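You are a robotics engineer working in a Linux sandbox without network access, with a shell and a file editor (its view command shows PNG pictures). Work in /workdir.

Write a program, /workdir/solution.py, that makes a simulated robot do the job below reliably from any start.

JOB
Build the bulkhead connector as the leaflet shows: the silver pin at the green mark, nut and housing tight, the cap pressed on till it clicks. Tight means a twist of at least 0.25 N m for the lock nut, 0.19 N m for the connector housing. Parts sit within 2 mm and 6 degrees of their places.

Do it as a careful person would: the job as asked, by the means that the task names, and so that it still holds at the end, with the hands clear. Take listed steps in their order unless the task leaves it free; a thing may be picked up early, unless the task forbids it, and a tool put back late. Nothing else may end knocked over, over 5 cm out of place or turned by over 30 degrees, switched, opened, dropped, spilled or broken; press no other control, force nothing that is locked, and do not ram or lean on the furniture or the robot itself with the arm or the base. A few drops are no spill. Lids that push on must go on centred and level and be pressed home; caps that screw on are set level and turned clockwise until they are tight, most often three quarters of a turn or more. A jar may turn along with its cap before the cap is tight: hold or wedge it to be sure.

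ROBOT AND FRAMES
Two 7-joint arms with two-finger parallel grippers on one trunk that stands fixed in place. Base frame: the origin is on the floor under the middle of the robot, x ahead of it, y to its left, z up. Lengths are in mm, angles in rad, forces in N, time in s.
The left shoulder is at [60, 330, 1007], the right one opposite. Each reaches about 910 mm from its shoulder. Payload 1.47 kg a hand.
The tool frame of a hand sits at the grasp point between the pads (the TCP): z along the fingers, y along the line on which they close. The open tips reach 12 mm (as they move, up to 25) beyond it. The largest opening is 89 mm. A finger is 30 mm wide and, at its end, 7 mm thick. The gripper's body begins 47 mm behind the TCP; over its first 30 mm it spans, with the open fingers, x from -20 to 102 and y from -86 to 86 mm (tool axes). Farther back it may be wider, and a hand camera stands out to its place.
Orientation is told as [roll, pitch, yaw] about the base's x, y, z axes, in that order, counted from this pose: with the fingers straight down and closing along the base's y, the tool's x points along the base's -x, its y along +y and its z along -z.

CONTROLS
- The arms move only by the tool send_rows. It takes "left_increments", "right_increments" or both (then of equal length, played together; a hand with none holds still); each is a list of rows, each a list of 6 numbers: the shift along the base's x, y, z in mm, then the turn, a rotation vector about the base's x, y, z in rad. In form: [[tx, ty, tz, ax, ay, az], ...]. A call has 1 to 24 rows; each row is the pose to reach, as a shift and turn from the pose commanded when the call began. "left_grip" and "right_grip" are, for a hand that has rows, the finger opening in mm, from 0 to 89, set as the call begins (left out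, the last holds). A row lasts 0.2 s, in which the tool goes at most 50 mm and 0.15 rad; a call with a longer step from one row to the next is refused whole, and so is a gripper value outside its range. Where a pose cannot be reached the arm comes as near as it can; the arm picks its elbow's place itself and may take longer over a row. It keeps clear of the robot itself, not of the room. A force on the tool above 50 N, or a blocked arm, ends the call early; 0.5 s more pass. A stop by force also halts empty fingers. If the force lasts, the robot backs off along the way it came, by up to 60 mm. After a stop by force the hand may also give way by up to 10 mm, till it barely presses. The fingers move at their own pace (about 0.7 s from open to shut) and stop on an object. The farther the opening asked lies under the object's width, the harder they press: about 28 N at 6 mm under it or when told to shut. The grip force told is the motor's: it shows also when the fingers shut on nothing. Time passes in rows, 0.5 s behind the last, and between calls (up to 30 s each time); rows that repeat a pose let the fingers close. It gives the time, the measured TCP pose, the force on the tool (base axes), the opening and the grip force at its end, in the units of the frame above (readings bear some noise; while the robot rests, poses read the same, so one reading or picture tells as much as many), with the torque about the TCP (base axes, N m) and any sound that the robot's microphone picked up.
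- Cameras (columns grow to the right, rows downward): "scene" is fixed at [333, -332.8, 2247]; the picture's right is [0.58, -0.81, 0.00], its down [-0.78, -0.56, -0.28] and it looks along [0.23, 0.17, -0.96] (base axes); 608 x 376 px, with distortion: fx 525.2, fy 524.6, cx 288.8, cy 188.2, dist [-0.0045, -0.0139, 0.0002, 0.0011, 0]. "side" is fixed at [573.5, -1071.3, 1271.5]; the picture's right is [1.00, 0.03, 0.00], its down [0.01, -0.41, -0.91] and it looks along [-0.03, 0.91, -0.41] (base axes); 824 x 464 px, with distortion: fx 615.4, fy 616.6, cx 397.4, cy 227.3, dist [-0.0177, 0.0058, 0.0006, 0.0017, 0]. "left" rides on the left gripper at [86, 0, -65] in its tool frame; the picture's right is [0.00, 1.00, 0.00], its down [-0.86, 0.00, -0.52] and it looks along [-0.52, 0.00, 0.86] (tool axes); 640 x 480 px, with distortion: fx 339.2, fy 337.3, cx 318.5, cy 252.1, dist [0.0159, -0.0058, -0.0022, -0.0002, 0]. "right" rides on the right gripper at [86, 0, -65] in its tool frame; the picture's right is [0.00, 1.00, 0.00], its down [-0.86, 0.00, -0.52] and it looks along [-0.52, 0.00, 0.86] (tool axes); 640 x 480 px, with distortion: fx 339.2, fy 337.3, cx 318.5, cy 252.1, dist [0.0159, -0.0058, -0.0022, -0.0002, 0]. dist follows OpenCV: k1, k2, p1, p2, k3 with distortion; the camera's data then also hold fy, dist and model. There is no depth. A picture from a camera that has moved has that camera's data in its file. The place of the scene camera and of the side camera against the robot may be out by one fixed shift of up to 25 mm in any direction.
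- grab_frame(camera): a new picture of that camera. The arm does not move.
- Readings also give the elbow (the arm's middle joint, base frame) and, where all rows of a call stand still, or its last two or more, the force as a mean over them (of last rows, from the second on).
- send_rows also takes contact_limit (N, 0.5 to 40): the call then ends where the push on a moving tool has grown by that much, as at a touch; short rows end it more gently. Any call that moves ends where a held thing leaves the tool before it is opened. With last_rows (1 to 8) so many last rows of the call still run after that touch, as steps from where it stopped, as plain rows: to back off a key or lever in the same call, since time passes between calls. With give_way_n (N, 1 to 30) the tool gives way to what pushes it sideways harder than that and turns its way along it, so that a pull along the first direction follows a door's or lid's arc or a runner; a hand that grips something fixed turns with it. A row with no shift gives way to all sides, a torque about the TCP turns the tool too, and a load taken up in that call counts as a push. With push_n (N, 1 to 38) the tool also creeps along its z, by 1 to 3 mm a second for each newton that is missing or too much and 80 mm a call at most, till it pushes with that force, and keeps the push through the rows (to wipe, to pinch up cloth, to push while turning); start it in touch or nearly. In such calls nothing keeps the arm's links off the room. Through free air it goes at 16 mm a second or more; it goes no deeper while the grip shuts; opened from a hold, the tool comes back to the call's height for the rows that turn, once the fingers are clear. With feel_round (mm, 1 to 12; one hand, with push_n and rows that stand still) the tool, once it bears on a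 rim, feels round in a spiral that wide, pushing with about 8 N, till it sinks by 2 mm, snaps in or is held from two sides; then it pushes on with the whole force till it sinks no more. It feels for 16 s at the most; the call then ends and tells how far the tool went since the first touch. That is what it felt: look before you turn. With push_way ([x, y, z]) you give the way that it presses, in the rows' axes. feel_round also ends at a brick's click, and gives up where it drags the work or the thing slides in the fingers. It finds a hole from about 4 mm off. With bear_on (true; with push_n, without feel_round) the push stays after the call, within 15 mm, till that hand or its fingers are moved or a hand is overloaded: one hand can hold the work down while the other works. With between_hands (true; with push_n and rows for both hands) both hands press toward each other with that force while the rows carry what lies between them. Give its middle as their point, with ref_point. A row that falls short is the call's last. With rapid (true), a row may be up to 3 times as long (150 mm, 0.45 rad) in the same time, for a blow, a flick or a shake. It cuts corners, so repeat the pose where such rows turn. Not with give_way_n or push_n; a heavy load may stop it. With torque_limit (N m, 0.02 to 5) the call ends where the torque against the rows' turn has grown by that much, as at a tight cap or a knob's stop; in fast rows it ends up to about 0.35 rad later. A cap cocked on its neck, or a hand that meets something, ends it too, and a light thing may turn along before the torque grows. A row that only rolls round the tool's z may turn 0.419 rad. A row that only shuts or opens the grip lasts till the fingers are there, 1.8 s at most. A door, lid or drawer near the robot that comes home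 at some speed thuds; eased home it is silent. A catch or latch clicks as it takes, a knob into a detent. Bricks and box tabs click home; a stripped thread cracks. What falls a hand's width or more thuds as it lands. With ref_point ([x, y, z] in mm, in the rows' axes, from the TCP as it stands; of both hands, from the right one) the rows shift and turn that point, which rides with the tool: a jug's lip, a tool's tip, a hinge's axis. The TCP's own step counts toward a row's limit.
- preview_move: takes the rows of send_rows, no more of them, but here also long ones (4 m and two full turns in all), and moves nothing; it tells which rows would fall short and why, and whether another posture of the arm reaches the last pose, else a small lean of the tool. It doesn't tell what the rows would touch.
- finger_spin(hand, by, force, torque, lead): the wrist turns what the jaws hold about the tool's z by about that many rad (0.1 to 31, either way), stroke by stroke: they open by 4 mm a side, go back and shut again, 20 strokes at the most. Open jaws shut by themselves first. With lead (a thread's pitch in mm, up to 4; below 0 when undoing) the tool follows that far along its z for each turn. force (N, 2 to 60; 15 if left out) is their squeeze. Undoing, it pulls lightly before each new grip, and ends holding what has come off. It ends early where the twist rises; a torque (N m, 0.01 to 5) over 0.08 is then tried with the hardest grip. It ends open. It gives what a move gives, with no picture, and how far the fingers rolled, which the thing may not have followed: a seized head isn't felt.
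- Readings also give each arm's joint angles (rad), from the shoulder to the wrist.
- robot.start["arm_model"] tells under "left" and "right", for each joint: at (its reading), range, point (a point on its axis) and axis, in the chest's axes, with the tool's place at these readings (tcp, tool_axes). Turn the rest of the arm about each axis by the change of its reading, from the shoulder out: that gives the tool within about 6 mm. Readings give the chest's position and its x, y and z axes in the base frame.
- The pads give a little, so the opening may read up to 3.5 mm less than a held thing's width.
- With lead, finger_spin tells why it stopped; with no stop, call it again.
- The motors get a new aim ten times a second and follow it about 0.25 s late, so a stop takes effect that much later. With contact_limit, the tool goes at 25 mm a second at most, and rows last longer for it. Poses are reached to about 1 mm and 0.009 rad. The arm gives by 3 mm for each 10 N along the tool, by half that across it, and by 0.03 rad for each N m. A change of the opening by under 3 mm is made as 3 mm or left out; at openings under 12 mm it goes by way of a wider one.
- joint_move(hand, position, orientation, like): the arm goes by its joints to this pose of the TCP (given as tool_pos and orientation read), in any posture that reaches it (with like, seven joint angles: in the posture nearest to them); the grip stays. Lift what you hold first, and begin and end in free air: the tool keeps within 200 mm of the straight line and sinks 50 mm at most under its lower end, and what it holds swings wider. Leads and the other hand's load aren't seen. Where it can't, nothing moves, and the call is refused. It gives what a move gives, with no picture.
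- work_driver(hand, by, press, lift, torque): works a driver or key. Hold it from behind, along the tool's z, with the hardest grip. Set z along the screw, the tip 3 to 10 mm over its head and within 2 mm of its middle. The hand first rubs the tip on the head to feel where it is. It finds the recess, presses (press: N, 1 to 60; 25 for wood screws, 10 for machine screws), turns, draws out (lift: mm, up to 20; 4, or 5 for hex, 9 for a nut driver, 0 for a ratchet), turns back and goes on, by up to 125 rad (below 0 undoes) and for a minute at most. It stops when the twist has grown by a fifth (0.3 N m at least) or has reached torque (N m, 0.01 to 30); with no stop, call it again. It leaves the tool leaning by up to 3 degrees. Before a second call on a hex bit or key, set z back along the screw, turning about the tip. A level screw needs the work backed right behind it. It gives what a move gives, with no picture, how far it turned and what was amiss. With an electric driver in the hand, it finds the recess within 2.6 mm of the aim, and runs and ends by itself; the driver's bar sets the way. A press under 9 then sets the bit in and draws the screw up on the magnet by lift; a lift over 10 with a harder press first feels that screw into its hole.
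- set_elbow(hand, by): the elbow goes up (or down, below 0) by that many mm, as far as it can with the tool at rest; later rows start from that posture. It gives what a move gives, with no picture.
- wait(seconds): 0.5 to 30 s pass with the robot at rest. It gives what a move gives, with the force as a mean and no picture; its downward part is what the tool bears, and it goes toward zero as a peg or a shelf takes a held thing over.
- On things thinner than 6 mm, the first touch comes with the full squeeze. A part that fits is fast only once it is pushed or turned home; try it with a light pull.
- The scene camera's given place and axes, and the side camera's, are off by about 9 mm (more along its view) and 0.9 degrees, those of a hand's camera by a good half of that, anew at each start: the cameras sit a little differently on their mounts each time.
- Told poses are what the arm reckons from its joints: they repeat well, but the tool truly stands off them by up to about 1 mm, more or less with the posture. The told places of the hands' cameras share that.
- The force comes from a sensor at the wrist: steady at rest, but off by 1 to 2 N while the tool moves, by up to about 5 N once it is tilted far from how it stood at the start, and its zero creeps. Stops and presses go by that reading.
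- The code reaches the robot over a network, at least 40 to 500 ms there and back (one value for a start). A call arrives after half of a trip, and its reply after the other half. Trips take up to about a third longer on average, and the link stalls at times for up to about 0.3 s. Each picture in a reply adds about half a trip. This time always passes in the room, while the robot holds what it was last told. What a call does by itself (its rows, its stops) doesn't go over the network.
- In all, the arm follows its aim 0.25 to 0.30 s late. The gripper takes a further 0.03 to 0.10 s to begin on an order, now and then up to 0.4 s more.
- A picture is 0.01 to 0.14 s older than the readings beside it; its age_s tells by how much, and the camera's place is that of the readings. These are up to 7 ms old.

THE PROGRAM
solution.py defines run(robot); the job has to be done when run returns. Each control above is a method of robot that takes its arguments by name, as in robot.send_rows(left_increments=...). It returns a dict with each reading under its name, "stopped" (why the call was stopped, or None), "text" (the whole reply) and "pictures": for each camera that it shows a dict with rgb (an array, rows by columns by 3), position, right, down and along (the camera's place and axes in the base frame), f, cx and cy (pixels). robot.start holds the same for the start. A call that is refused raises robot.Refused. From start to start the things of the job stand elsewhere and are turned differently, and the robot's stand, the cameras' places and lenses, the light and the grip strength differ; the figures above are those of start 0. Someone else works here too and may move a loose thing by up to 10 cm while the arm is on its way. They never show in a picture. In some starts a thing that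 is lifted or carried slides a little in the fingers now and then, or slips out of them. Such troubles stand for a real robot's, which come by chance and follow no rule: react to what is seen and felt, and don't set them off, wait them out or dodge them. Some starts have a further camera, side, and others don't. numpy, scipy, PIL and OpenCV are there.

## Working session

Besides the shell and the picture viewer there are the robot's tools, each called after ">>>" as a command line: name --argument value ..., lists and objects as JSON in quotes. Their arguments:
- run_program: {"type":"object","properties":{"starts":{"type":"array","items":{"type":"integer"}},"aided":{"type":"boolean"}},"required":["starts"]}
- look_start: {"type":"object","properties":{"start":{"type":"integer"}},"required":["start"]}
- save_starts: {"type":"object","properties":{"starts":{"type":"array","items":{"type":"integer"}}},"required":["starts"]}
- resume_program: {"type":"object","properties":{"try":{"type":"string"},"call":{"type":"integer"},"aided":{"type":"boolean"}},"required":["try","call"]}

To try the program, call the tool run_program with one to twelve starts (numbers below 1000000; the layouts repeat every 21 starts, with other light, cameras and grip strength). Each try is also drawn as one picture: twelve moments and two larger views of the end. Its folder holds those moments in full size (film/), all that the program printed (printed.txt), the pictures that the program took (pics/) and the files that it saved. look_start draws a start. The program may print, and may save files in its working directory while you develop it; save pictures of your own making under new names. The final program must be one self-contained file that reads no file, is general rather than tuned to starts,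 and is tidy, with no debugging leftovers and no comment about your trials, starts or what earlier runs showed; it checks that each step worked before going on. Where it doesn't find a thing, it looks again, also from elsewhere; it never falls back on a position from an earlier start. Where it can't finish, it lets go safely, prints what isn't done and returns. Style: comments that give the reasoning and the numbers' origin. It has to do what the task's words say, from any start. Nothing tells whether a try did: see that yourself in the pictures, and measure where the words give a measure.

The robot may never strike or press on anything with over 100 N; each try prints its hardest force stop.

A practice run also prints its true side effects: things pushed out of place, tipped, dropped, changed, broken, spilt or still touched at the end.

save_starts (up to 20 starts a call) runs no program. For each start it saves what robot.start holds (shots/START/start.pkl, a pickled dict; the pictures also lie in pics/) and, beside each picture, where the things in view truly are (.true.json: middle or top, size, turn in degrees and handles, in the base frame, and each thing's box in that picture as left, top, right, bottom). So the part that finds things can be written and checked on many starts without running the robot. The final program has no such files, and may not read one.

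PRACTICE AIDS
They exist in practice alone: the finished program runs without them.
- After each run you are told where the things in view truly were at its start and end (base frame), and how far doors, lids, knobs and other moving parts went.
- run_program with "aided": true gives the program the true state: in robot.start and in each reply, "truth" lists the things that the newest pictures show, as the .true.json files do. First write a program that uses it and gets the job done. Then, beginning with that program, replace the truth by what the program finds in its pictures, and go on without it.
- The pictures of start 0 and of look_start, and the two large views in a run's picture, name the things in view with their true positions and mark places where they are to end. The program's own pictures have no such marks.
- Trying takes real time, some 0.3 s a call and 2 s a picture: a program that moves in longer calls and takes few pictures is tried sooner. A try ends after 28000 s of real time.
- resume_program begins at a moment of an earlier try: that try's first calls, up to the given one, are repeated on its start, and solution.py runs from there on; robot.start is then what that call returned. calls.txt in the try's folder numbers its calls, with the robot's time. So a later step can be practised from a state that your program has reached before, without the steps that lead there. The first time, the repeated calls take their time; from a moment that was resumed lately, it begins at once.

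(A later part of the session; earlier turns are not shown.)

```bash
cd /workdir; cat src/e_find.py src/f_arm.py src/g_plan.py
```

```text
# ---------------------------------------------------------------------------------------------
# Finding things in a picture
# ---------------------------------------------------------------------------------------------

def likeness(colours, paint):
    """From 0 to 1: how near colours come to a paint, in hue strictly and in brightness loosely."""
    paint, total = np.array(paint, float), colours.sum(axis=-1, keepdims=True) + 1.0
    hue = paint / paint.sum()
    allowed = 0.045 + 0.3 * np.linalg.norm(hue - 1 / 3)  # strong colours vary more
    off_hue = np.linalg.norm(colours / total - hue, axis=-1) / allowed
    off_light = np.log(total[..., 0] / paint.sum()) / (11 * allowed)
    return np.exp(-off_hue ** 2 - off_light ** 4)


def painted(view, points, paint):
    """The mean likeness to a paint of those points that the picture shows."""
    shown = points[view.shows(points)]
    return likeness(view.colours(shown), paint).mean() if len(shown) else 0.0


def likely_places(view, height, paint, on, off, count=4, cell=2.0):
    """Places where the picture, laid onto a level plane, has the paint at the points on and not at off."""
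    xs, ys = span(*BENCH_X, cell), span(*BENCH_Y, cell)
    grid = np.stack(np.meshgrid(xs, ys, [height], indexing="ij"), -1)[:, :, 0]
    shown, colours = view.shows(grid), view.colours(grid)
    reach = int(np.abs(off[:, :2]).max() / cell) + 2
    kernel = np.zeros((2 * reach + 1,) * 2, np.float32)
    for points, weight in ((on, 1.0), (off, -1.0)):
        np.add.at(kernel, tuple(np.round(points[:, :2] / cell).astype(int).T + reach), weight / len(points))
    score = cv2.filter2D((likeness(colours, paint) * shown).astype(np.float32), -1, kernel)
    # Things lie on the mat, unlike their pictures on the leaflet.
    mat = (likeness(colours, MAT) * shown).astype(np.float32)
    window = (2 * reach + 25,) * 2
    score *= cv2.blur(mat, window) > 0.2 * cv2.blur(shown.astype(np.float32), window)
    peaks = (score == ndimage.maximum_filter(score, 25)) & (score > 0.08)
    return grid[peaks][np.argsort(-score[peaks])[:count]]


def around(pose, reach, step, turns=(0,)):
    """The pose itself first, then level shifts and turns of it."""
    shifts = lattice(span(-reach, reach, step), span(-reach, reach, step), [0])
    return [pose] + [Pose(pose.at + shift, axes) for axes in [spin(turn) @ pose.axes for turn in turns]
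                     for shift in shifts]


LYING = (3, 3, 0.01, 0.01, 0.01, 5)  # slack of a thing that lies level at a known height


def find_block(view, shape, paint, on, off):
    """The fixture's plate or the rack: both are bolted down roughly square to the bench."""
    found = []
    for place in likely_places(view, BENCH + on[0, 2], paint, on, off):
        pose = Pose(np.r_[place[:2], BENCH])
        pose = best_pose(view, shape, around(pose, 9, 3, range(-24, 25, 4)), width=3)
        pose, support = fit([view], shape, pose, (3, 3, 8, 0.5, 0.5, 3))
        if support > 0.6 and view.shows(pose.apply(on)).all():
            found.append((support, pose))
    return max(found, key=lambda item: item[0], default=(0, None))


def find_plate(view):
    return find_block(view, PLATE, WHITE_PLATE, rectangle(38, 38, 23.6)[:, :3],
                      np.vstack([rectangle(50, 50, 23.6), rectangle(27, 27, 23.6)])[:, :3])


def find_rack(view):
    return find_block(view, RACK, GREY_RACK, rectangle(33, 49, 29)[:, :3], rectangle(46, 74, 29)[:, :3])


def with_mark(view, pose):
    """The lower insert's pose turned by whole holes so that x points to its green mark, or None."""
    poses = [Pose(pose.at, pose.axes @ spin(turn)) for turn in range(0, 360, 60)]
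    green = [painted(view, p.apply(lattice([18], span(-4, 4, 1), [LOWER.height])), GREEN_MARK) for p in poses]
    return poses[np.argmax(green)] if max(green) > 0.3 else None


def face_points(part, beyond=0.0):
    return circle(part.face + beyond, part.height)[:, :3]


def check_part(view, part, pose, reach, slack=LYING):
    """The part's true pose if it lies within reach of this one, and how well it shows there."""
    turns = range(-30, 30, 6) if part.period else (0,)
    for step in (max(reach / 8, 1.5), 1.5):
        pose = best_pose(view, part.shape, around(pose, reach, step, turns), width=0.8 * step)
        reach = step
    if part is LOWER:
        pose = with_mark(view, pose)
        if pose is None:
            return 0.0, None
    pose, support = fit([view], part.shape, pose, slack)
    face = pose.apply(face_points(part))
    if support < 0.4 or view.shows(face).mean() < 0.7 or painted(view, face, part.paint) < 0.25:
        return 0.0, None
    return support * view.shows(face).mean(), pose


def find_part(view, part, height, allowed=lambda place: True):
    """The best sighting of a part that lies at this height, anywhere in the picture."""
    beyond = part.radius + 6 - part.face
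    on = face_points(part) if part.face > 10 else np.vstack([face_points(part), face_points(part, 14)])
    found = [check_part(view, part, Pose(np.r_[place[:2], height]), 8 + 0.3 * part.height)
             for place in likely_places(view, height + part.height, part.paint, on, face_points(part, beyond))
             if allowed(place)]
    return max(found, key=lambda item: item[0], default=(0, None))


# ---------------------------------------------------------------------------------------------
# One arm
# ---------------------------------------------------------------------------------------------

class Stuck(Exception):
    """The job cannot go on."""


class Missed(Exception):
    """This attempt at a part has failed and the hand is empty: look again and start over."""


# Lengths taken from the robot's arm model: shoulder to elbow, elbow to wrist, the wrist's
# sideways offset and from there to the TCP; the forearm's own axis is 12.75 degrees steeper.
UPPER_ARM, FOREARM, WRIST_OFFSET, HAND_LENGTH, FOREARM_BEND = 297.7, 351.2, 76.0, 246.0, 12.75
ROLL = 120.0  # the wrist rolls 150 degrees either way from pointing the camera outward
EASY_POSTURE = [0, -0.4, 0, 2.45, 0, 0.75, 0]  # elbow up, wrist in the middle of its ranges
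READ_AXES = np.diag([-1.0, 1.0, -1.0])  # the tool's axes at the orientation reading 0, 0, 0


class Arm:
    def __init__(self, robot, side):
        self.robot, self.side = robot, side
        self.sign = 1 if side == "left" else -1
        self.shoulder = np.array([60.0, 330.0 * self.sign, 1007.0])
        self.parking = Pose(np.array([480.0, 400.0 * self.sign, 1000.0]), hand_axes(0, 20))
        self.mount = CAMERA
        self.held = None  # (part, its pose in the tool frame)
        self._note(robot.start)

    def _note(self, reply):
        self.reply = reply
        axes = Rotation.from_euler("xyz", reply[self.side + "_orientation"]).as_matrix() @ READ_AXES
        self.tool = Pose(np.array(reply[self.side + "_tool_pos"], float), axes)
        self.opening = reply[self.side + "_grip_width"]
        self.grip_force = reply[self.side + "_grip_force"]
        self.force = np.array(reply[self.side + "_ft_force"])
        self.twist = reply[self.side + "_moment"][2]  # positive while it resists a clockwise turn
        self.joints = reply[self.side + "_joint angles"]

    def outward(self, place):
        return heading_of(place - self.shoulder)

    def spare(self, tool):
        """The reach that is left at a pose in mm, or less than 0 if the pose is not to be used."""
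        along = tool.axes[:, 2]
        offset = tool.at - HAND_LENGTH * along - self.shoulder
        wrist = offset - WRIST_OFFSET * unit(offset - (offset @ along) * along)
        reach = np.linalg.norm(wrist)
        if not 250 < reach < UPPER_ARM + FOREARM or tool.at[1] * self.sign < -200:
            return -1.0
        # If the hand comes in line with the forearm, the wrist flips over and loses its reach.
        bend = np.arccos((FOREARM ** 2 + reach ** 2 - UPPER_ARM ** 2) / (2 * FOREARM * reach))
        slope = np.arcsin(wrist[2] / reach) - bend - np.radians(FOREARM_BEND)
        forearm = np.cos(slope) * level(heading_of(wrist)) + np.sin(slope) * UP
        if forearm @ along > np.cos(np.radians(20)) or along[2] > forearm[2]:
            return -1.0
        if abs(wrap(tool.yaw - self.outward(tool.at))) > ROLL + 1 or abs(tool.yaw) > 165:
            return -1.0
        return UPPER_ARM + FOREARM - reach

    def outlook(self, place, distance, turn=0.0, lean=31.0):
        """A pose in reach from which the camera aims at a place, as near the lean as may be."""
        for change in sorted(range(-24, 25, 3), key=abs):
            axes = hand_axes(self.outward(place) + turn, lean + change)
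            tool = Pose(place - axes @ self.mount.apply(distance * UP), axes)
            if self.spare(tool) > 20:
                return tool
        return None

    def look(self):
        picture = self.robot.grab_frame(camera=self.side)["pictures"][self.side]
        return View(picture, self)

    def follow(self, poses, opening=None, **options):
        """Go through these poses, one a row. True unless a limit stopped the arm."""
        if opening is not None:
            options[self.side + "_grip"] = float(np.clip(opening, 0, WIDE_OPEN))
        start = self.tool
        for first in range(0, len(poses), 22):
            batch = poses[first:first + 22]
            options[self.side + "_increments"] = [
                np.r_[pose.at - start.at, rotvec(pose.axes @ start.axes.T)].tolist() for pose in batch]
            self._note(self.robot.send_rows(**options))
            if self.reply["stopped"]:
                return False
            start = batch[-1]
        return True

    def glide(self, *goals, opening=None):
        """Straight moves through free air that ease in and out, so that no corner is cut."""
        poses, start = [], self.tool
        for goal in goals:
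            turn = abs(goal.yaw - start.yaw) + abs(goal.tilt - start.tilt) + start.angle_to(goal)
            # The middle row is 1.6 times the mean, and must stay under 50 mm and 0.15 rad.
            rows = int(max(start.distance_to(goal) / 28, turn / 9, 1.5 * np.cbrt(start.distance_to(goal)))) + 1
            poses += [start.toward(goal, (1 - np.cos(np.pi * row / rows)) / 2) for row in range(1, rows + 1)]
            start = goal
        return self.follow(poses + [start], opening) and self.tool.distance_to(start) < 6

    def lower(self, goal, limit, step=1.5):
        """Creep straight down onto a pose. True if it got there, False if it touched something."""
        heights = span(0, max(self.tool.at[2] - goal.at[2], 0.1), step)[-2::-1]
        return self.follow([goal.shifted(height * UP) for height in heights], contact_limit=limit)

    def rise(self, height):
        return self.glide(self.tool.shifted(height * UP))

    def grip(self, opening):
        self.follow([self.tool], opening)

    def unwind(self):
        """Go to the parking place by the joints, which also takes the wrist away from its stops."""
        orientation = Rotation.from_matrix(self.parking.axes @ READ_AXES).as_euler("xyz")
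        self._note(self.robot.joint_move(hand=self.side, position=self.parking.at.tolist(),
                                         orientation=orientation.tolist(), like=EASY_POSTURE))


# ---------------------------------------------------------------------------------------------
# Keeping clear of things, and choosing how to take them
# ---------------------------------------------------------------------------------------------

@dataclass
class Block:
    """Something in the way: an upright box with rounded corners that stands on the bench."""
    pose: Pose
    half: tuple
    radius: float
    top: float

    def beside(self, points):
        local = np.abs(self.pose.inverse().apply(points)[:, :2]) - self.half
        return np.linalg.norm(np.maximum(local, 0), axis=1) - self.radius

    def distance(self, points):
        return np.hypot(np.maximum(self.beside(points), 0), np.maximum(points[:, 2] - self.top, 0)).min()


def clearance(points, blocks):
    return min((block.distance(points) for block in blocks), default=np.inf)


def lift_needed(points, blocks, margin):
    """How far these points must rise to pass over everything by the margin."""
    tops = np.full(len(points), BENCH)
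    for block in blocks:
        near = block.beside(points) < margin
        tops[near] = np.maximum(tops[near], block.top)
    return np.max(tops + margin - points[:, 2])


@dataclass
class Grasp:
    """A way to hold a part, and the turn about the vertical that it gets on the way."""
    arm: Arm
    part: Part
    heading: float
    lean: float
    turn: float = 0.0
    gap: float = 7.0  # between each open finger and the part

    @property
    def opening(self):
        return round(self.part.width + 2 * self.gap)

    def tool(self, place, turn=0.0):
        """The tool's pose when it holds the part with its underside at this place."""
        part, heading = self.part, self.heading + turn
        # Leaning fingers reach lowest with one corner. That goes just behind the part's axis, so
        # that the pads still cover about two thirds of the height that upright ones would.
        behind = min(0.35 * (part.height - part.bite) / np.tan(np.radians(self.lean) + 1e-6), 13)
        corner = place + part.bite * UP - behind * level(heading)
        if part is GASKET:  # it would fold if squeezed across, so it is pinched by its wall
            corner = corner + part.face * level(heading + 90 * self.arm.sign)
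        axes = hand_axes(heading, self.lean)
        return Pose(corner - axes @ [-PAD, 0, tip_reach(part.width)], axes)

    def on_key_flat(self, pose):
        """A pad that lands on or beside the key flat would turn the insert in the fingers."""
        return self.part is LOWER and abs(wrap(self.heading - pose.yaw, 180)) < 33


def strain(arm, tool):
    """What it costs to work at a pose: little with reach to spare and the wrist near its middle."""
    spare = min(arm.spare(tool), arm.spare(tool.shifted(70 * UP)))
    if spare < 10:
        return np.inf
    return (wrap(tool.yaw - arm.outward(tool.at)) / 70) ** 2 + (max(45 - spare, 0) / 15) ** 2


def choose_grasp(arms, part, source, target, blocks, period=None):
    """The easiest clear way to carry a part from its pose to the target pose, or None."""
    period = part.period if period is None else period
    options = []
    for arm, lean, off in itertools.product(arms, (6, 12, 19, 25, 31, 38, 45), range(-120, 121, 10)):
        grasp = Grasp(arm, part, arm.outward(source.at) + off, lean)
        cost = strain(arm, grasp.tool(source.at)) + ((lean - 19) / 11) ** 2
        if cost == np.inf or grasp.on_key_flat(source):
            continue
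        for aside in (0, 40, -40):
            turn = arm.outward(target.at) + aside - grasp.heading
            if period:
                turn += wrap(target.yaw - source.yaw - turn, period)
            options.append((cost + strain(arm, grasp.tool(target.at, turn)), replace(grasp, turn=turn)))
    best, least = None, np.inf
    for cost, grasp in sorted(options, key=lambda option: option[0]):
        if cost >= least:
            break
        for gap in (4.5,) if part is GASKET else (7.0, 4.0):
            grasp = replace(grasp, gap=gap)
            hand = hand_points(grasp.opening)
            room = min(clearance(grasp.tool(source.at).apply(hand), blocks(source)),
                       clearance(grasp.tool(target.at, grasp.turn).apply(hand), blocks(target)))
            total = cost + (max(9 - room, 0) / 3) ** 2 + (7 - gap) / 3
            if room > 1.5 and total < least:
                best, least = grasp, total
    return best
```

```bash
cd /workdir; cat src/h_bench.py src/j_run.py
```

```text
# ---------------------------------------------------------------------------------------------
# The bench: what stands where, and moving about above it
# ---------------------------------------------------------------------------------------------

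# Places to look down on. The first four cover the bench; the rest show what fingers or tall
# things hid from there.
LOOKOUTS = [(700, 350), (700, 100), (700, -150), (700, -400),
            (620, -480), (800, -280), (600, -230), (820, -30), (580, 20), (800, 230), (600, 260), (680, 470)]
# Views of the plate for calibration: distance, turn, lean, and how far beside it the camera aims.
PLATE_VIEWS = [(230, 0, 25, 90), (215, 70, 22, 0), (225, 0, 4, 0), (215, -70, 22, 0), (230, 0, 25, -90)]


class Bench:
    def __init__(self, robot):
        self.arms = [Arm(robot, side) for side in ("left", "right")]
        self.fixture = self.shell = self.rack = self.stand = None
        self.lying = {}  # loose part -> its pose
        self.racked = {}  # number of a slot in the rack -> the pin in it
        self.built = 45.0  # height of the connector so far

    def nearer_arm(self, place):
        return min(self.arms, key=lambda arm: np.linalg.norm(place - arm.shoulder))

    def slot(self, number):
        return self.rack @ Pose(SLOTS[number])

    def blocks(self, but=None):
        """Everything in the way, except what stands right at a given pose."""
        if self.rack is None:  # nothing is known yet: stay above the tallest thing, a pin in the rack
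            return [Block(Pose(np.zeros(3)), (2000, 2000), 0, BENCH + 90)]
        blocks = [Block(self.fixture, (44, 64), 6, BENCH + 24), Block(self.fixture, (0, 0), 29, BENCH + self.built),
                  Block(self.rack, (35, 63), 3, BENCH + 8), Block(self.rack, (35, 51), 3, BENCH + 29)]
        if self.stand:
            blocks += [Block(self.stand, (34, 48), 3, BENCH + 8), Block(self.stand, (34, 17), 3, BENCH + 14)]
        standing = list(self.lying.items()) + [(pin, self.slot(number)) for number, pin in self.racked.items()]
        blocks += [Block(pose, (0, 0), part.radius, pose.at[2] + part.height) for part, pose in standing]
        return [block for block in blocks if but is None or np.hypot(*(block.pose.at - but.at)[:2]) > 8]

    def safe_height(self, arm, tool, opening=0):
        """The lowest height of the TCP at which the hand and what it holds clear everything here."""
        cloud = hand_points(round(max(arm.opening, opening)))
        if arm.held:
            cloud = np.vstack([cloud, arm.held[1].apply(arm.held[0].cloud())])
        return tool.at[2] + lift_needed(tool.apply(cloud), self.blocks(), 12)

    def travel(self, arm, goal, opening=None):
        """Straight up, across no higher than need be, and straight down to the goal."""
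        for other in self.arms:
            if other is not arm and other.tool.distance_to(other.parking) > 20:
                self.park(other)
        for _ in range(3):
            way = 1 + arm.tool.distance_to(goal) + 2 * abs(goal.yaw - arm.tool.yaw)
            height = max(self.safe_height(arm, arm.tool.toward(goal, share), opening or 0)
                         for share in span(0, 1, 15 / way))
            ok = arm.tool.at[2] > height - 1 or arm.rise(height - arm.tool.at[2])
            stops = [goal.shifted((height - goal.at[2]) * UP)] if goal.at[2] < height - 1 else []
            if ok and arm.glide(*stops, goal, opening=opening) and arm.joints[5] > 0.05:
                return
            self.check_hold(arm)
            # Short of the goal, or the wrist has flipped: start afresh from the parking place.
            arm.rise(max(self.safe_height(arm, arm.tool), BENCH + 230) - arm.tool.at[2])
            arm.unwind()
        raise Stuck(f"the {arm.side} arm does not get to {np.round(goal.at)}")

    def park(self, arm):
        height = max(self.safe_height(arm, arm.tool.toward(arm.parking, share)) for share in span(0, 1, 0.04))
        if height > arm.tool.at[2]:
            arm.rise(height - arm.tool.at[2])
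        if not arm.glide(arm.parking):
            arm.unwind()

    def check_hold(self, arm):
        """Notice a part that has left the fingers: they then shut further."""
        if arm.held:
            part = arm.held[0]
            if arm.opening < max(part.width - part.squeeze, 0) + 1 and arm.grip_force < 3 or arm.opening < 2:
                arm.held = None
                raise Missed(f"the {part.name} slipped out of the fingers")

    def look_at(self, place, distance, arm=None, turn=0.0, lean=31.0, opening=WIDE_OPEN):
        arm = arm or self.nearer_arm(place)
        tool = arm.outlook(place, distance, turn, lean)
        if tool is None:
            return None
        self.travel(arm, tool.shifted(max(self.safe_height(arm, tool, opening) - tool.at[2], 0) * UP), opening)
        return arm.look()

    def overviews(self, lookouts):
        """Pictures of the bench, each taken only when it is asked for."""
        for x, y in lookouts:
            place = np.array([x, y, BENCH])
            arm = self.nearer_arm(place)
            view = self.look_at(place, 400, arm, turn=-arm.outward(place))
            if view:
                yield view

    def survey(self):
        """Calibrate both cameras, then find the fixture, the rack with its pins and all loose parts."""
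        for arm in self.arms:
            arm.unwind()
        views = list(self.overviews(LOOKOUTS[:4]))
        self.fixture = self.shell = self.best_sighting(find_plate, views, "fixture")
        for arm in self.arms:
            self.calibrate(arm)
        rack = self.best_sighting(find_rack, views, "pin rack")
        for part in LOOSE:
            self.lying[part] = self.best_sighting(lambda view: self.find(view, part), views, part.name)
        self.stand = Pose(self.lying[GASKET].at, self.fixture.axes)
        self.rack, self.racked = rack, dict.fromkeys(range(len(SLOTS)), EARTH)

    def best_sighting(self, find, views, name):
        """The best-borne-out find in the pictures; with none, more are taken and added."""
        found = max(map(find, views), key=lambda item: item[0])[1]
        more = self.overviews(LOOKOUTS[len(views):])
        while found is None:
            views.append(next(more, None))
            if views[-1] is None:
                raise Stuck(f"the {name} is nowhere to be seen")
            found = find(views[-1])[1]
        return found

    def find(self, view, part):
        def off_fixture(place):
            return np.hypot(*(place - self.fixture.at)[:2]) > 45

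        return find_part(view, part, BENCH + part.start, off_fixture)

    def calibrate(self, arm):
        """Find how the camera really sits on the hand, from several views of the white plate."""
        traces = []
        for distance, turn, lean, aside in PLATE_VIEWS:
            place = self.fixture.at + 24 * UP + aside * level(arm.outward(self.fixture.at) + 90)
            view = self.look_at(place, distance, arm, turn, lean)
            if view:
                pose = best_pose(view, PLATE, around(self.fixture, 27, 3), width=3)
                pose, support = fit([view], PLATE, pose, (5, 5, 10, 1, 1, 2))
                traces += [Trace(view, PLATE, pose, 2)] * bool(support > 0.5)
        if len(traces) < 4:
            raise Stuck(f"the {arm.side} camera does not show the fixture clearly")

        def misses(values):
            arm.mount = nudged(CAMERA, values[:6])
            plate = nudged(self.fixture, np.r_[values[6:9], 0, 0, values[9]])
            return np.concatenate([trace.misses(plate) for trace in traces])

        self.fixture = Pose(np.r_[self.fixture.at[:2], BENCH], spin(self.fixture.yaw))
        slack = np.array([10, 10, 10, 1, 1, 1, 15, 15, 1, 2])
        rough = least_squares(lambda scaled: np.r_[misses(scaled * slack), scaled], np.zeros(10)).x * slack
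        values = adjust(misses, slack, rough)
        if np.median(np.abs(misses(values))) > 0.6:
            raise Stuck(f"the {arm.side} camera cannot be calibrated")
        self.fixture = self.shell = nudged(self.fixture, np.r_[values[6:9], 0, 0, values[9]])

    def anchor(self, view, arm):
        """Measure fixture and shell anew in this picture, so that the arm's own errors drop out."""
        clouds = [self.shell.apply(np.vstack([circle(28, z)[:, :3] for z in (24, self.built)]))]
        if arm.held:
            clouds.append((view.tool @ arm.held[1]).apply(arm.held[0].cloud()))
        view = view.without(*clouds)
        seat = self.fixture.inverse() @ self.shell
        fixture, support = fit([view], PLATE, self.fixture, (2, 2, 0.3, 0.01, 0.01, 0.7), reaches=(5, 2, 1.5))
        if support > 0.5:
            self.fixture = Pose(fixture.at, spin(fixture.yaw))
        # The shell has a millimetre of play in the fixture.
        shell, support = fit([view], FLANGE, self.fixture @ seat, (0.5, 0.5, 0.01, 0.01, 0.01, 0.7), reaches=(2, 1.5))
        self.shell = Pose(shell.at, spin(shell.yaw)) if support > 0.5 else self.fixture @ seat

    def read_rack(self):
        """Tell the silver pin from the gold ones."""
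        for lean in (10, 22, 0):  # seen aslant, each pin shows its length
            view = self.look_at(self.rack.at + 50 * UP, 190, lean=lean)
            if view is None:
                continue
            pose = best_pose(view, RACK, around(self.rack, 12, 2), width=2)
            pose, support = fit([view], RACK, pose, (3, 3, 0.3, 0.01, 0.01, 2))
            shaft = lattice([0], [0], span(30, 75, 2))
            gold = np.array([painted(view, pose.apply(slot + shaft), PIN.paint) for slot in SLOTS])
            least, second = np.sort(gold)[:2]
            if support > 0.5 and least < 0.5 * second and second > 0.2:
                self.rack = pose
                self.racked = {number: EARTH if number == np.argmin(gold) else PIN for number in range(len(SLOTS))}
                return
        raise Stuck("the silver pin cannot be told from the gold ones")

    def seek(self, part, last):
        """Find a part that is no longer where it was, first nearby and then all over the bench."""
        self.lying.pop(part, None)
        for view in self.overviews([np.clip(last[:2], (600, -520), (820, 480))] + LOOKOUTS):
            pose = self.find(view, part)[1]
            if pose:
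                self.lying[part] = pose
                return
        raise Stuck(f"the {part.name} is lost")


def run(robot):
    job = Job(robot)
    steps = [("finding the parts", job.bench.survey), ("gasket", job.gasket), ("lock nut", job.nut),
             ("lower insert", job.lower_insert), ("pins", job.pins), ("seal disc", job.seal),
             ("upper insert", job.upper_insert), ("housing", job.housing), ("coding ring", job.ring),
             ("cap", job.cap)]
    try:
        while steps:
            steps[0][1]()
            steps.pop(0)
    except (Stuck, robot.Refused) as trouble:
        print(f"Stopped: {trouble}. Not done: {', '.join(name for name, _ in steps)}.")
    for arm in job.bench.arms:
        job.bench.park(arm)
```

```bash
cd /workdir; cat src/i_job.py
```

```text
# ---------------------------------------------------------------------------------------------
# The job
# ---------------------------------------------------------------------------------------------

HOVER = 12.0  # a part is checked this far above its mouth
# Where to try when a part does not go in: along the heading (the direction that the fingers do
# not centre), across it, and turned (degrees).
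NUDGES = [(0, 0, 0), (1, 0, 0), (-1, 0, 0), (0, 0, 3), (0, 0, -3), (0, 0.9, 0), (0, -0.9, 0), (2, 0, 0), (-2, 0, 0)]


class Job:
    def __init__(self, robot):
        self.bench = Bench(robot)
        self.core = Pose(np.zeros(3), spin(KEY))  # the lower insert's axis and green mark in the shell's frame

    # Taking and setting down

    def take(self, grasp, source, resight):
        """Take a part; resight finds it in a last picture from just above. Gives its pose before the grip."""
        arm, part = grasp.arm, grasp.part
        over = part.height - part.bite
        self.bench.travel(arm, grasp.tool(source.at).shifted((over + 22) * UP), grasp.opening)
        pose = resight(arm.look())
        if pose is None or pose.distance_to(source) > 6 or (
                part.period and abs(wrap(pose.yaw - source.yaw, part.period)) > 10):
            raise Missed(f"the {part.name} is not where it was")
        goal = grasp.tool(pose.at)
        arm.glide(goal.shifted((over + 6) * UP))
        if not arm.lower(goal, 5, step=1 if part is GASKET else 2.5) and arm.tool.distance_to(goal) > 3:
            arm.rise(over + 22)
            raise Missed(f"the fingers touched something on their way to the {part.name}")
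        arm.grip(part.width - part.squeeze)
        if abs(arm.opening - part.width + 1) > (2.5 if part.pinch else 4):
            arm.grip(grasp.opening)
            arm.rise(over + 22)
            raise Missed(f"the fingers did not close on the {part.name}")
        held = arm.tool.inverse() @ pose
        held.at[1] = (goal.inverse() @ pose).at[1]  # the fingers have pushed it into their middle
        arm.held = part, held
        return pose

    def check_in_hand(self, arm, view):
        """Measure how the part sits in the fingers now; it may have slid between the pads."""
        part, held = arm.held
        believed, frame = view.tool @ held, spin(view.tool.yaw)
        pivot = held.inverse().apply([0, 0, tip_reach(part.width) - 4])
        loose = 4 if part is GASKET else 0.3  # held by its wall, it can sag and swing
        slack = (2, 0.2, 2, loose, 1.5, 2 if part.period else loose)
        slides = [nudged(believed, np.array([x, 0, z, 0, pitch, 0]), frame, pivot)
                  for x, z, pitch in lattice(span(-9, 9, 1.5), span(-10, 5, 1.5), (0, -4, 4, -8, 8))]
        slid = best_pose(view, part.shape, [believed] + slides, width=0.9)
        (pose, support), (other, more) = (fit([view], part.shape, start, slack, frame, pivot, reaches=(3, 2, 1.5))
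                                          for start in (believed, slid))
        if more > support + 0.08:
            pose, support = other, more
        if support > 0.3:
            arm.held = part, view.tool.inverse() @ pose

    def insert(self, grasp, seat):
        """Bring the held part to its seat (in the shell's frame, at bench height) and let go of it."""
        arm, part, bench = grasp.arm, grasp.part, self.bench

        def tool(height, nudge=(0, 0, 0)):
            pose = bench.shell @ seat
            shift = spin(arm.tool.yaw) @ [nudge[0] * (2.5 if part in (EARTH, PIN) else 1), nudge[1], 0]
            return Pose(pose.at + shift + height * UP, spin(nudge[2]) @ pose.axes) @ arm.held[1].inverse()

        def height():
            return (arm.tool @ arm.held[1]).at[2] - bench.shell.at[2]

        bench.travel(arm, tool(part.mouth + HOVER))
        for _ in range(3):
            for _ in range(3):
                bench.check_hold(arm)
                view = arm.look()
                self.check_in_hand(arm, view)
                bench.anchor(view, arm)
                goal = tool(part.mouth + HOVER)
                if arm.tool.distance_to(goal) < 3 and arm.tool.angle_to(goal) < 2.5:
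                    break
                arm.glide(goal)
            fingers = tool(0).apply(hand_points(round(arm.opening)))[:, 2].min() - bench.shell.at[2]
            low = max(part.rest - 1.5, part.floor - fingers)
            for nudge in NUDGES:
                if nudge[2] and not part.period:
                    continue
                arm.glide(tool(min(height() + 4, part.mouth + 5), nudge))
                arm.lower(tool(low, nudge), 7, step=2)
                bench.check_hold(arm)
                if height() < low + 4 or part in (EARTH, PIN) and height() < part.mouth - 10:
                    return self.let_go(grasp)
            arm.rise(part.mouth + HOVER - height())
        raise Stuck(f"the {part.name} does not go in")

    def let_go(self, grasp):
        grasp.arm.grip(grasp.part.width + 10)
        grasp.arm.held = None

    def set_down(self, grasp, pose):
        """Put the held part down on the mat."""
        arm, part = grasp.arm, grasp.part
        self.bench.travel(arm, pose.shifted(15 * UP) @ arm.held[1].inverse())
        self.check_in_hand(arm, arm.look())
        arm.lower(pose.shifted(-2 * UP) @ arm.held[1].inverse(), 4)
        self.let_go(grasp)
        self.bench.lying[part] = pose

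    def plan(self, part, source, target):
        """A grasp for the way to the target, or else one to a free spot from where there is one."""
        bench = self.bench
        grasp = choose_grasp(bench.arms, part, source, target, bench.blocks)
        if grasp:
            return grasp, None
        spots = [spot for spot in lattice(span(560, 720, 20), span(-400, 400, 25), [BENCH])
                 if clearance(spot[None], bench.blocks(source)) > part.radius + 22]
        for spot in sorted(spots, key=lambda spot: np.linalg.norm(spot - source.at) + 2 * spot[0])[:25]:
            grasp = choose_grasp(bench.arms, part, source, Pose(spot), bench.blocks, period=0)
            if grasp:
                stop = Pose(spot, spin(grasp.turn) @ source.axes)
                if choose_grasp(bench.arms, part, stop, target, bench.blocks):
                    return grasp, stop
        raise Stuck(f"there is no clear way to take the {part.name}")

    def mount(self, part, seat):
        """Fetch a loose part and put it on the connector."""
        bench = self.bench

        def resight(view):
            pose = check_part(view, part, source, 8)[1] or bench.find(view, part)[1]
            if pose:
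                bench.lying[part] = pose
            return pose

        for _ in range(8):
            source = bench.lying[part]
            grasp, stop = self.plan(part, source, (bench.shell @ seat).shifted(part.rest * UP))
            try:
                yaw = self.take(grasp, source, resight).yaw + grasp.turn - bench.shell.yaw
                del bench.lying[part]
                if stop:
                    self.set_down(grasp, stop)
                    continue
                if part.period:
                    yaw += wrap(seat.yaw - yaw, part.period)
                self.insert(grasp, Pose(seat.at, spin(yaw)))
                bench.built = max(bench.built, part.rest + part.height)
                return grasp.arm
            except Missed as trouble:
                print(f"{trouble}; looking again")
                if bench.lying.get(part, source) is source:
                    bench.seek(part, grasp.arm.tool.at)
        raise Stuck(f"the {part.name} could not be fetched")

    def inspect(self, part, seat, height, arm=None):
        """Where a part really sits on the connector, in the shell's frame, or None if it is not there."""
        bench = self.bench
        arm = arm or bench.nearer_arm(bench.shell.at)
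        view = bench.look_at(bench.shell.at + (height + part.height) * UP, 160, arm, lean=20)
        bench.anchor(view, arm)
        expected = (bench.shell @ seat).shifted(height * UP)
        if part in (NUT, RING):  # what they sit on stands out above them
            view = view.without(bench.shell.apply(circle(24, bench.built)[:, :3]))
        pose = best_pose(view, part.shape, [expected.shifted(up * UP) for up in span(0, 30, 1.5)])
        pose, support = fit([view], part.shape, pose, (0.4, 0.4, 4, 2, 2, 3 if part.period else 0.01))
        return bench.shell.inverse() @ pose if support > 0.4 else None

    def upright(self, arm, heading, tips, opening):
        """The tool straight down over the connector, its fingertips at this height."""
        place = self.bench.shell.at + (tips + tip_reach(opening)) * UP
        return Pose(place, hand_axes(arm.outward(place) + heading, 0))

    def press(self, part, force, heading=0.0):
        """Press a part down with the fingertips. Gives how far it still stands above its rest."""
        bench = self.bench
        arm = bench.nearer_arm(bench.shell.at)
        opening = 0 if part in (LOWER, CAP) else 2 * part.radius - (4 if part is GASKET else 6)
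        top = part.rest + part.height
        bench.travel(arm, self.upright(arm, heading, bench.built + 30, opening), opening)
        arm.glide(self.upright(arm, heading, bench.built + 10, opening))
        arm.lower(self.upright(arm, heading, top - 2, opening), 5, step=2)
        arm.follow([arm.tool] * 8, push_n=force)
        self.heard = arm.reply["text"]
        above = arm.tool.at[2] - self.upright(arm, heading, top, opening).at[2]
        arm.rise(bench.built + 25 - top)
        return above

    def tighten(self, part, tips, needed):
        """Screw a part down with the fingertips at this height, until it bears the needed twist."""
        arm = self.bench.nearer_arm(self.bench.shell.at)
        opening = part.width + 14

        def turned(angle):
            return self.upright(arm, ROLL - angle, tips - THREAD * angle / 360, part.width)

        self.bench.travel(arm, turned(0).shifted((self.bench.built + 30 - tips) * UP), opening)
        arm.glide(turned(0).shifted((part.rest + part.height + 5 - tips) * UP))
        if not arm.lower(turned(0), 6, step=4):
            raise Stuck(f"the fingers cannot get round the {part.name}")
        for _ in range(12):  # it takes four turns at most, that is seven strokes
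            zero, peak = arm.twist, 0.0
            arm.grip(part.width - 12)
            # Rows of 0.1 rad: the twist then overshoots no further than the pads would slip anyway.
            if not arm.follow([turned(angle) for angle in span(0, 2 * ROLL - 20, 5.7)[1:]], torque_limit=0.15):
                for _ in range(20):
                    arm.follow([Pose(arm.tool.at, spin(-1.7) @ arm.tool.axes)] * 3)
                    peak = max(peak, arm.twist - zero)
                    if peak > 1.55 * needed:
                        break
            arm.grip(opening)
            if peak > 1.2 * needed:
                arm.rise(self.bench.built + 14 - tips)
                return
            arm.glide(turned(0))
        raise Stuck(f"the {part.name} does not get tight")

    # The steps of the leaflet

    def fit_part(self, part, seat=Pose(np.zeros(3))):
        """Mount a part and see that it sits; one that hangs too high is pressed home."""
        arm = self.mount(part, seat)
        for heading in (0, 90, 45, None):
            pose = self.inspect(part, seat, part.rest, arm)
            if pose and pose.at[2] < part.rest + 2.5 and pose.tilt < 4:
                return pose
            if heading is not None:
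                self.press(part, 10, heading)
        raise Stuck(f"the {part.name} does not sit in its place")

    def gasket(self):
        """Dropped over the barrel, it tends to hang on the thread; it is pressed down all round."""
        self.mount(GASKET, Pose(np.zeros(3)))
        heights = [np.inf]
        for heading in (90, 0, 45, -45, 90, 0):
            heights.append(self.press(GASKET, 10, heading))
            if max(np.abs(heights[-2:])) < 2:
                return
        raise Stuck("the gasket does not lie flat on the flange")

    def nut(self):
        self.fit_part(NUT)
        self.tighten(NUT, 30.2, 0.25)
        self.inspect(NUT, Pose(np.zeros(3)), 28)

    def lower_insert(self):
        pose = self.fit_part(LOWER, self.core)
        self.core = Pose(np.r_[pose.at[:2], 0], spin(pose.yaw))

    def pin(self, part, hole):
        bench = self.bench
        seat = self.core @ Pose(PITCH_CIRCLE * level(60 * hole))

        def resight(view):
            pose, support = fit([view], RACK, bench.rack, (2, 2, 0.3, 0.01, 0.01, 1))
            if support > 0.4:
                bench.rack = pose
            return Pose(bench.slot(number).at)

        for _ in range(4):
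            number = next(number for number, pin in bench.racked.items() if pin is part)
            source = Pose(bench.slot(number).at)
            grasp = choose_grasp(bench.arms, part, source, (bench.shell @ seat).shifted(40 * UP), bench.blocks)
            try:
                self.take(grasp, source, resight)
                del bench.racked[number]
                self.insert(grasp, Pose(seat.at, spin(grasp.turn - bench.shell.yaw)))
                bench.built = max(bench.built, part.rest + part.height)
                return
            except Missed as trouble:
                print(f"{trouble}; looking again")
                bench.racked[number] = part
        raise Stuck(f"a {part.name} could not be fetched")

    def pins(self):
        self.bench.read_rack()
        self.pin(EARTH, 0)
        for hole in (5, 4, 3, 1, 2):
            self.pin(PIN, hole)
        self.bench.look_at(self.bench.shell.at + 70 * UP, 150, self.bench.arms[1])

    def seal(self):
        self.fit_part(SEAL, self.core)

    def upper_insert(self):
        self.fit_part(UPPER, self.core)

    def housing(self):
        self.fit_part(HOUSING)
        self.tighten(HOUSING, 55, 0.19)
        self.bench.built = 98
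        self.inspect(HOUSING, Pose(np.zeros(3)), 38)

    def ring(self):
        self.fit_part(RING)

    def cap(self):
        self.fit_part(CAP)
        for force in (20, 28, 36):
            self.press(CAP, force)
            if "snap" in self.heard:
                return
        raise Stuck("the cap does not click")
```

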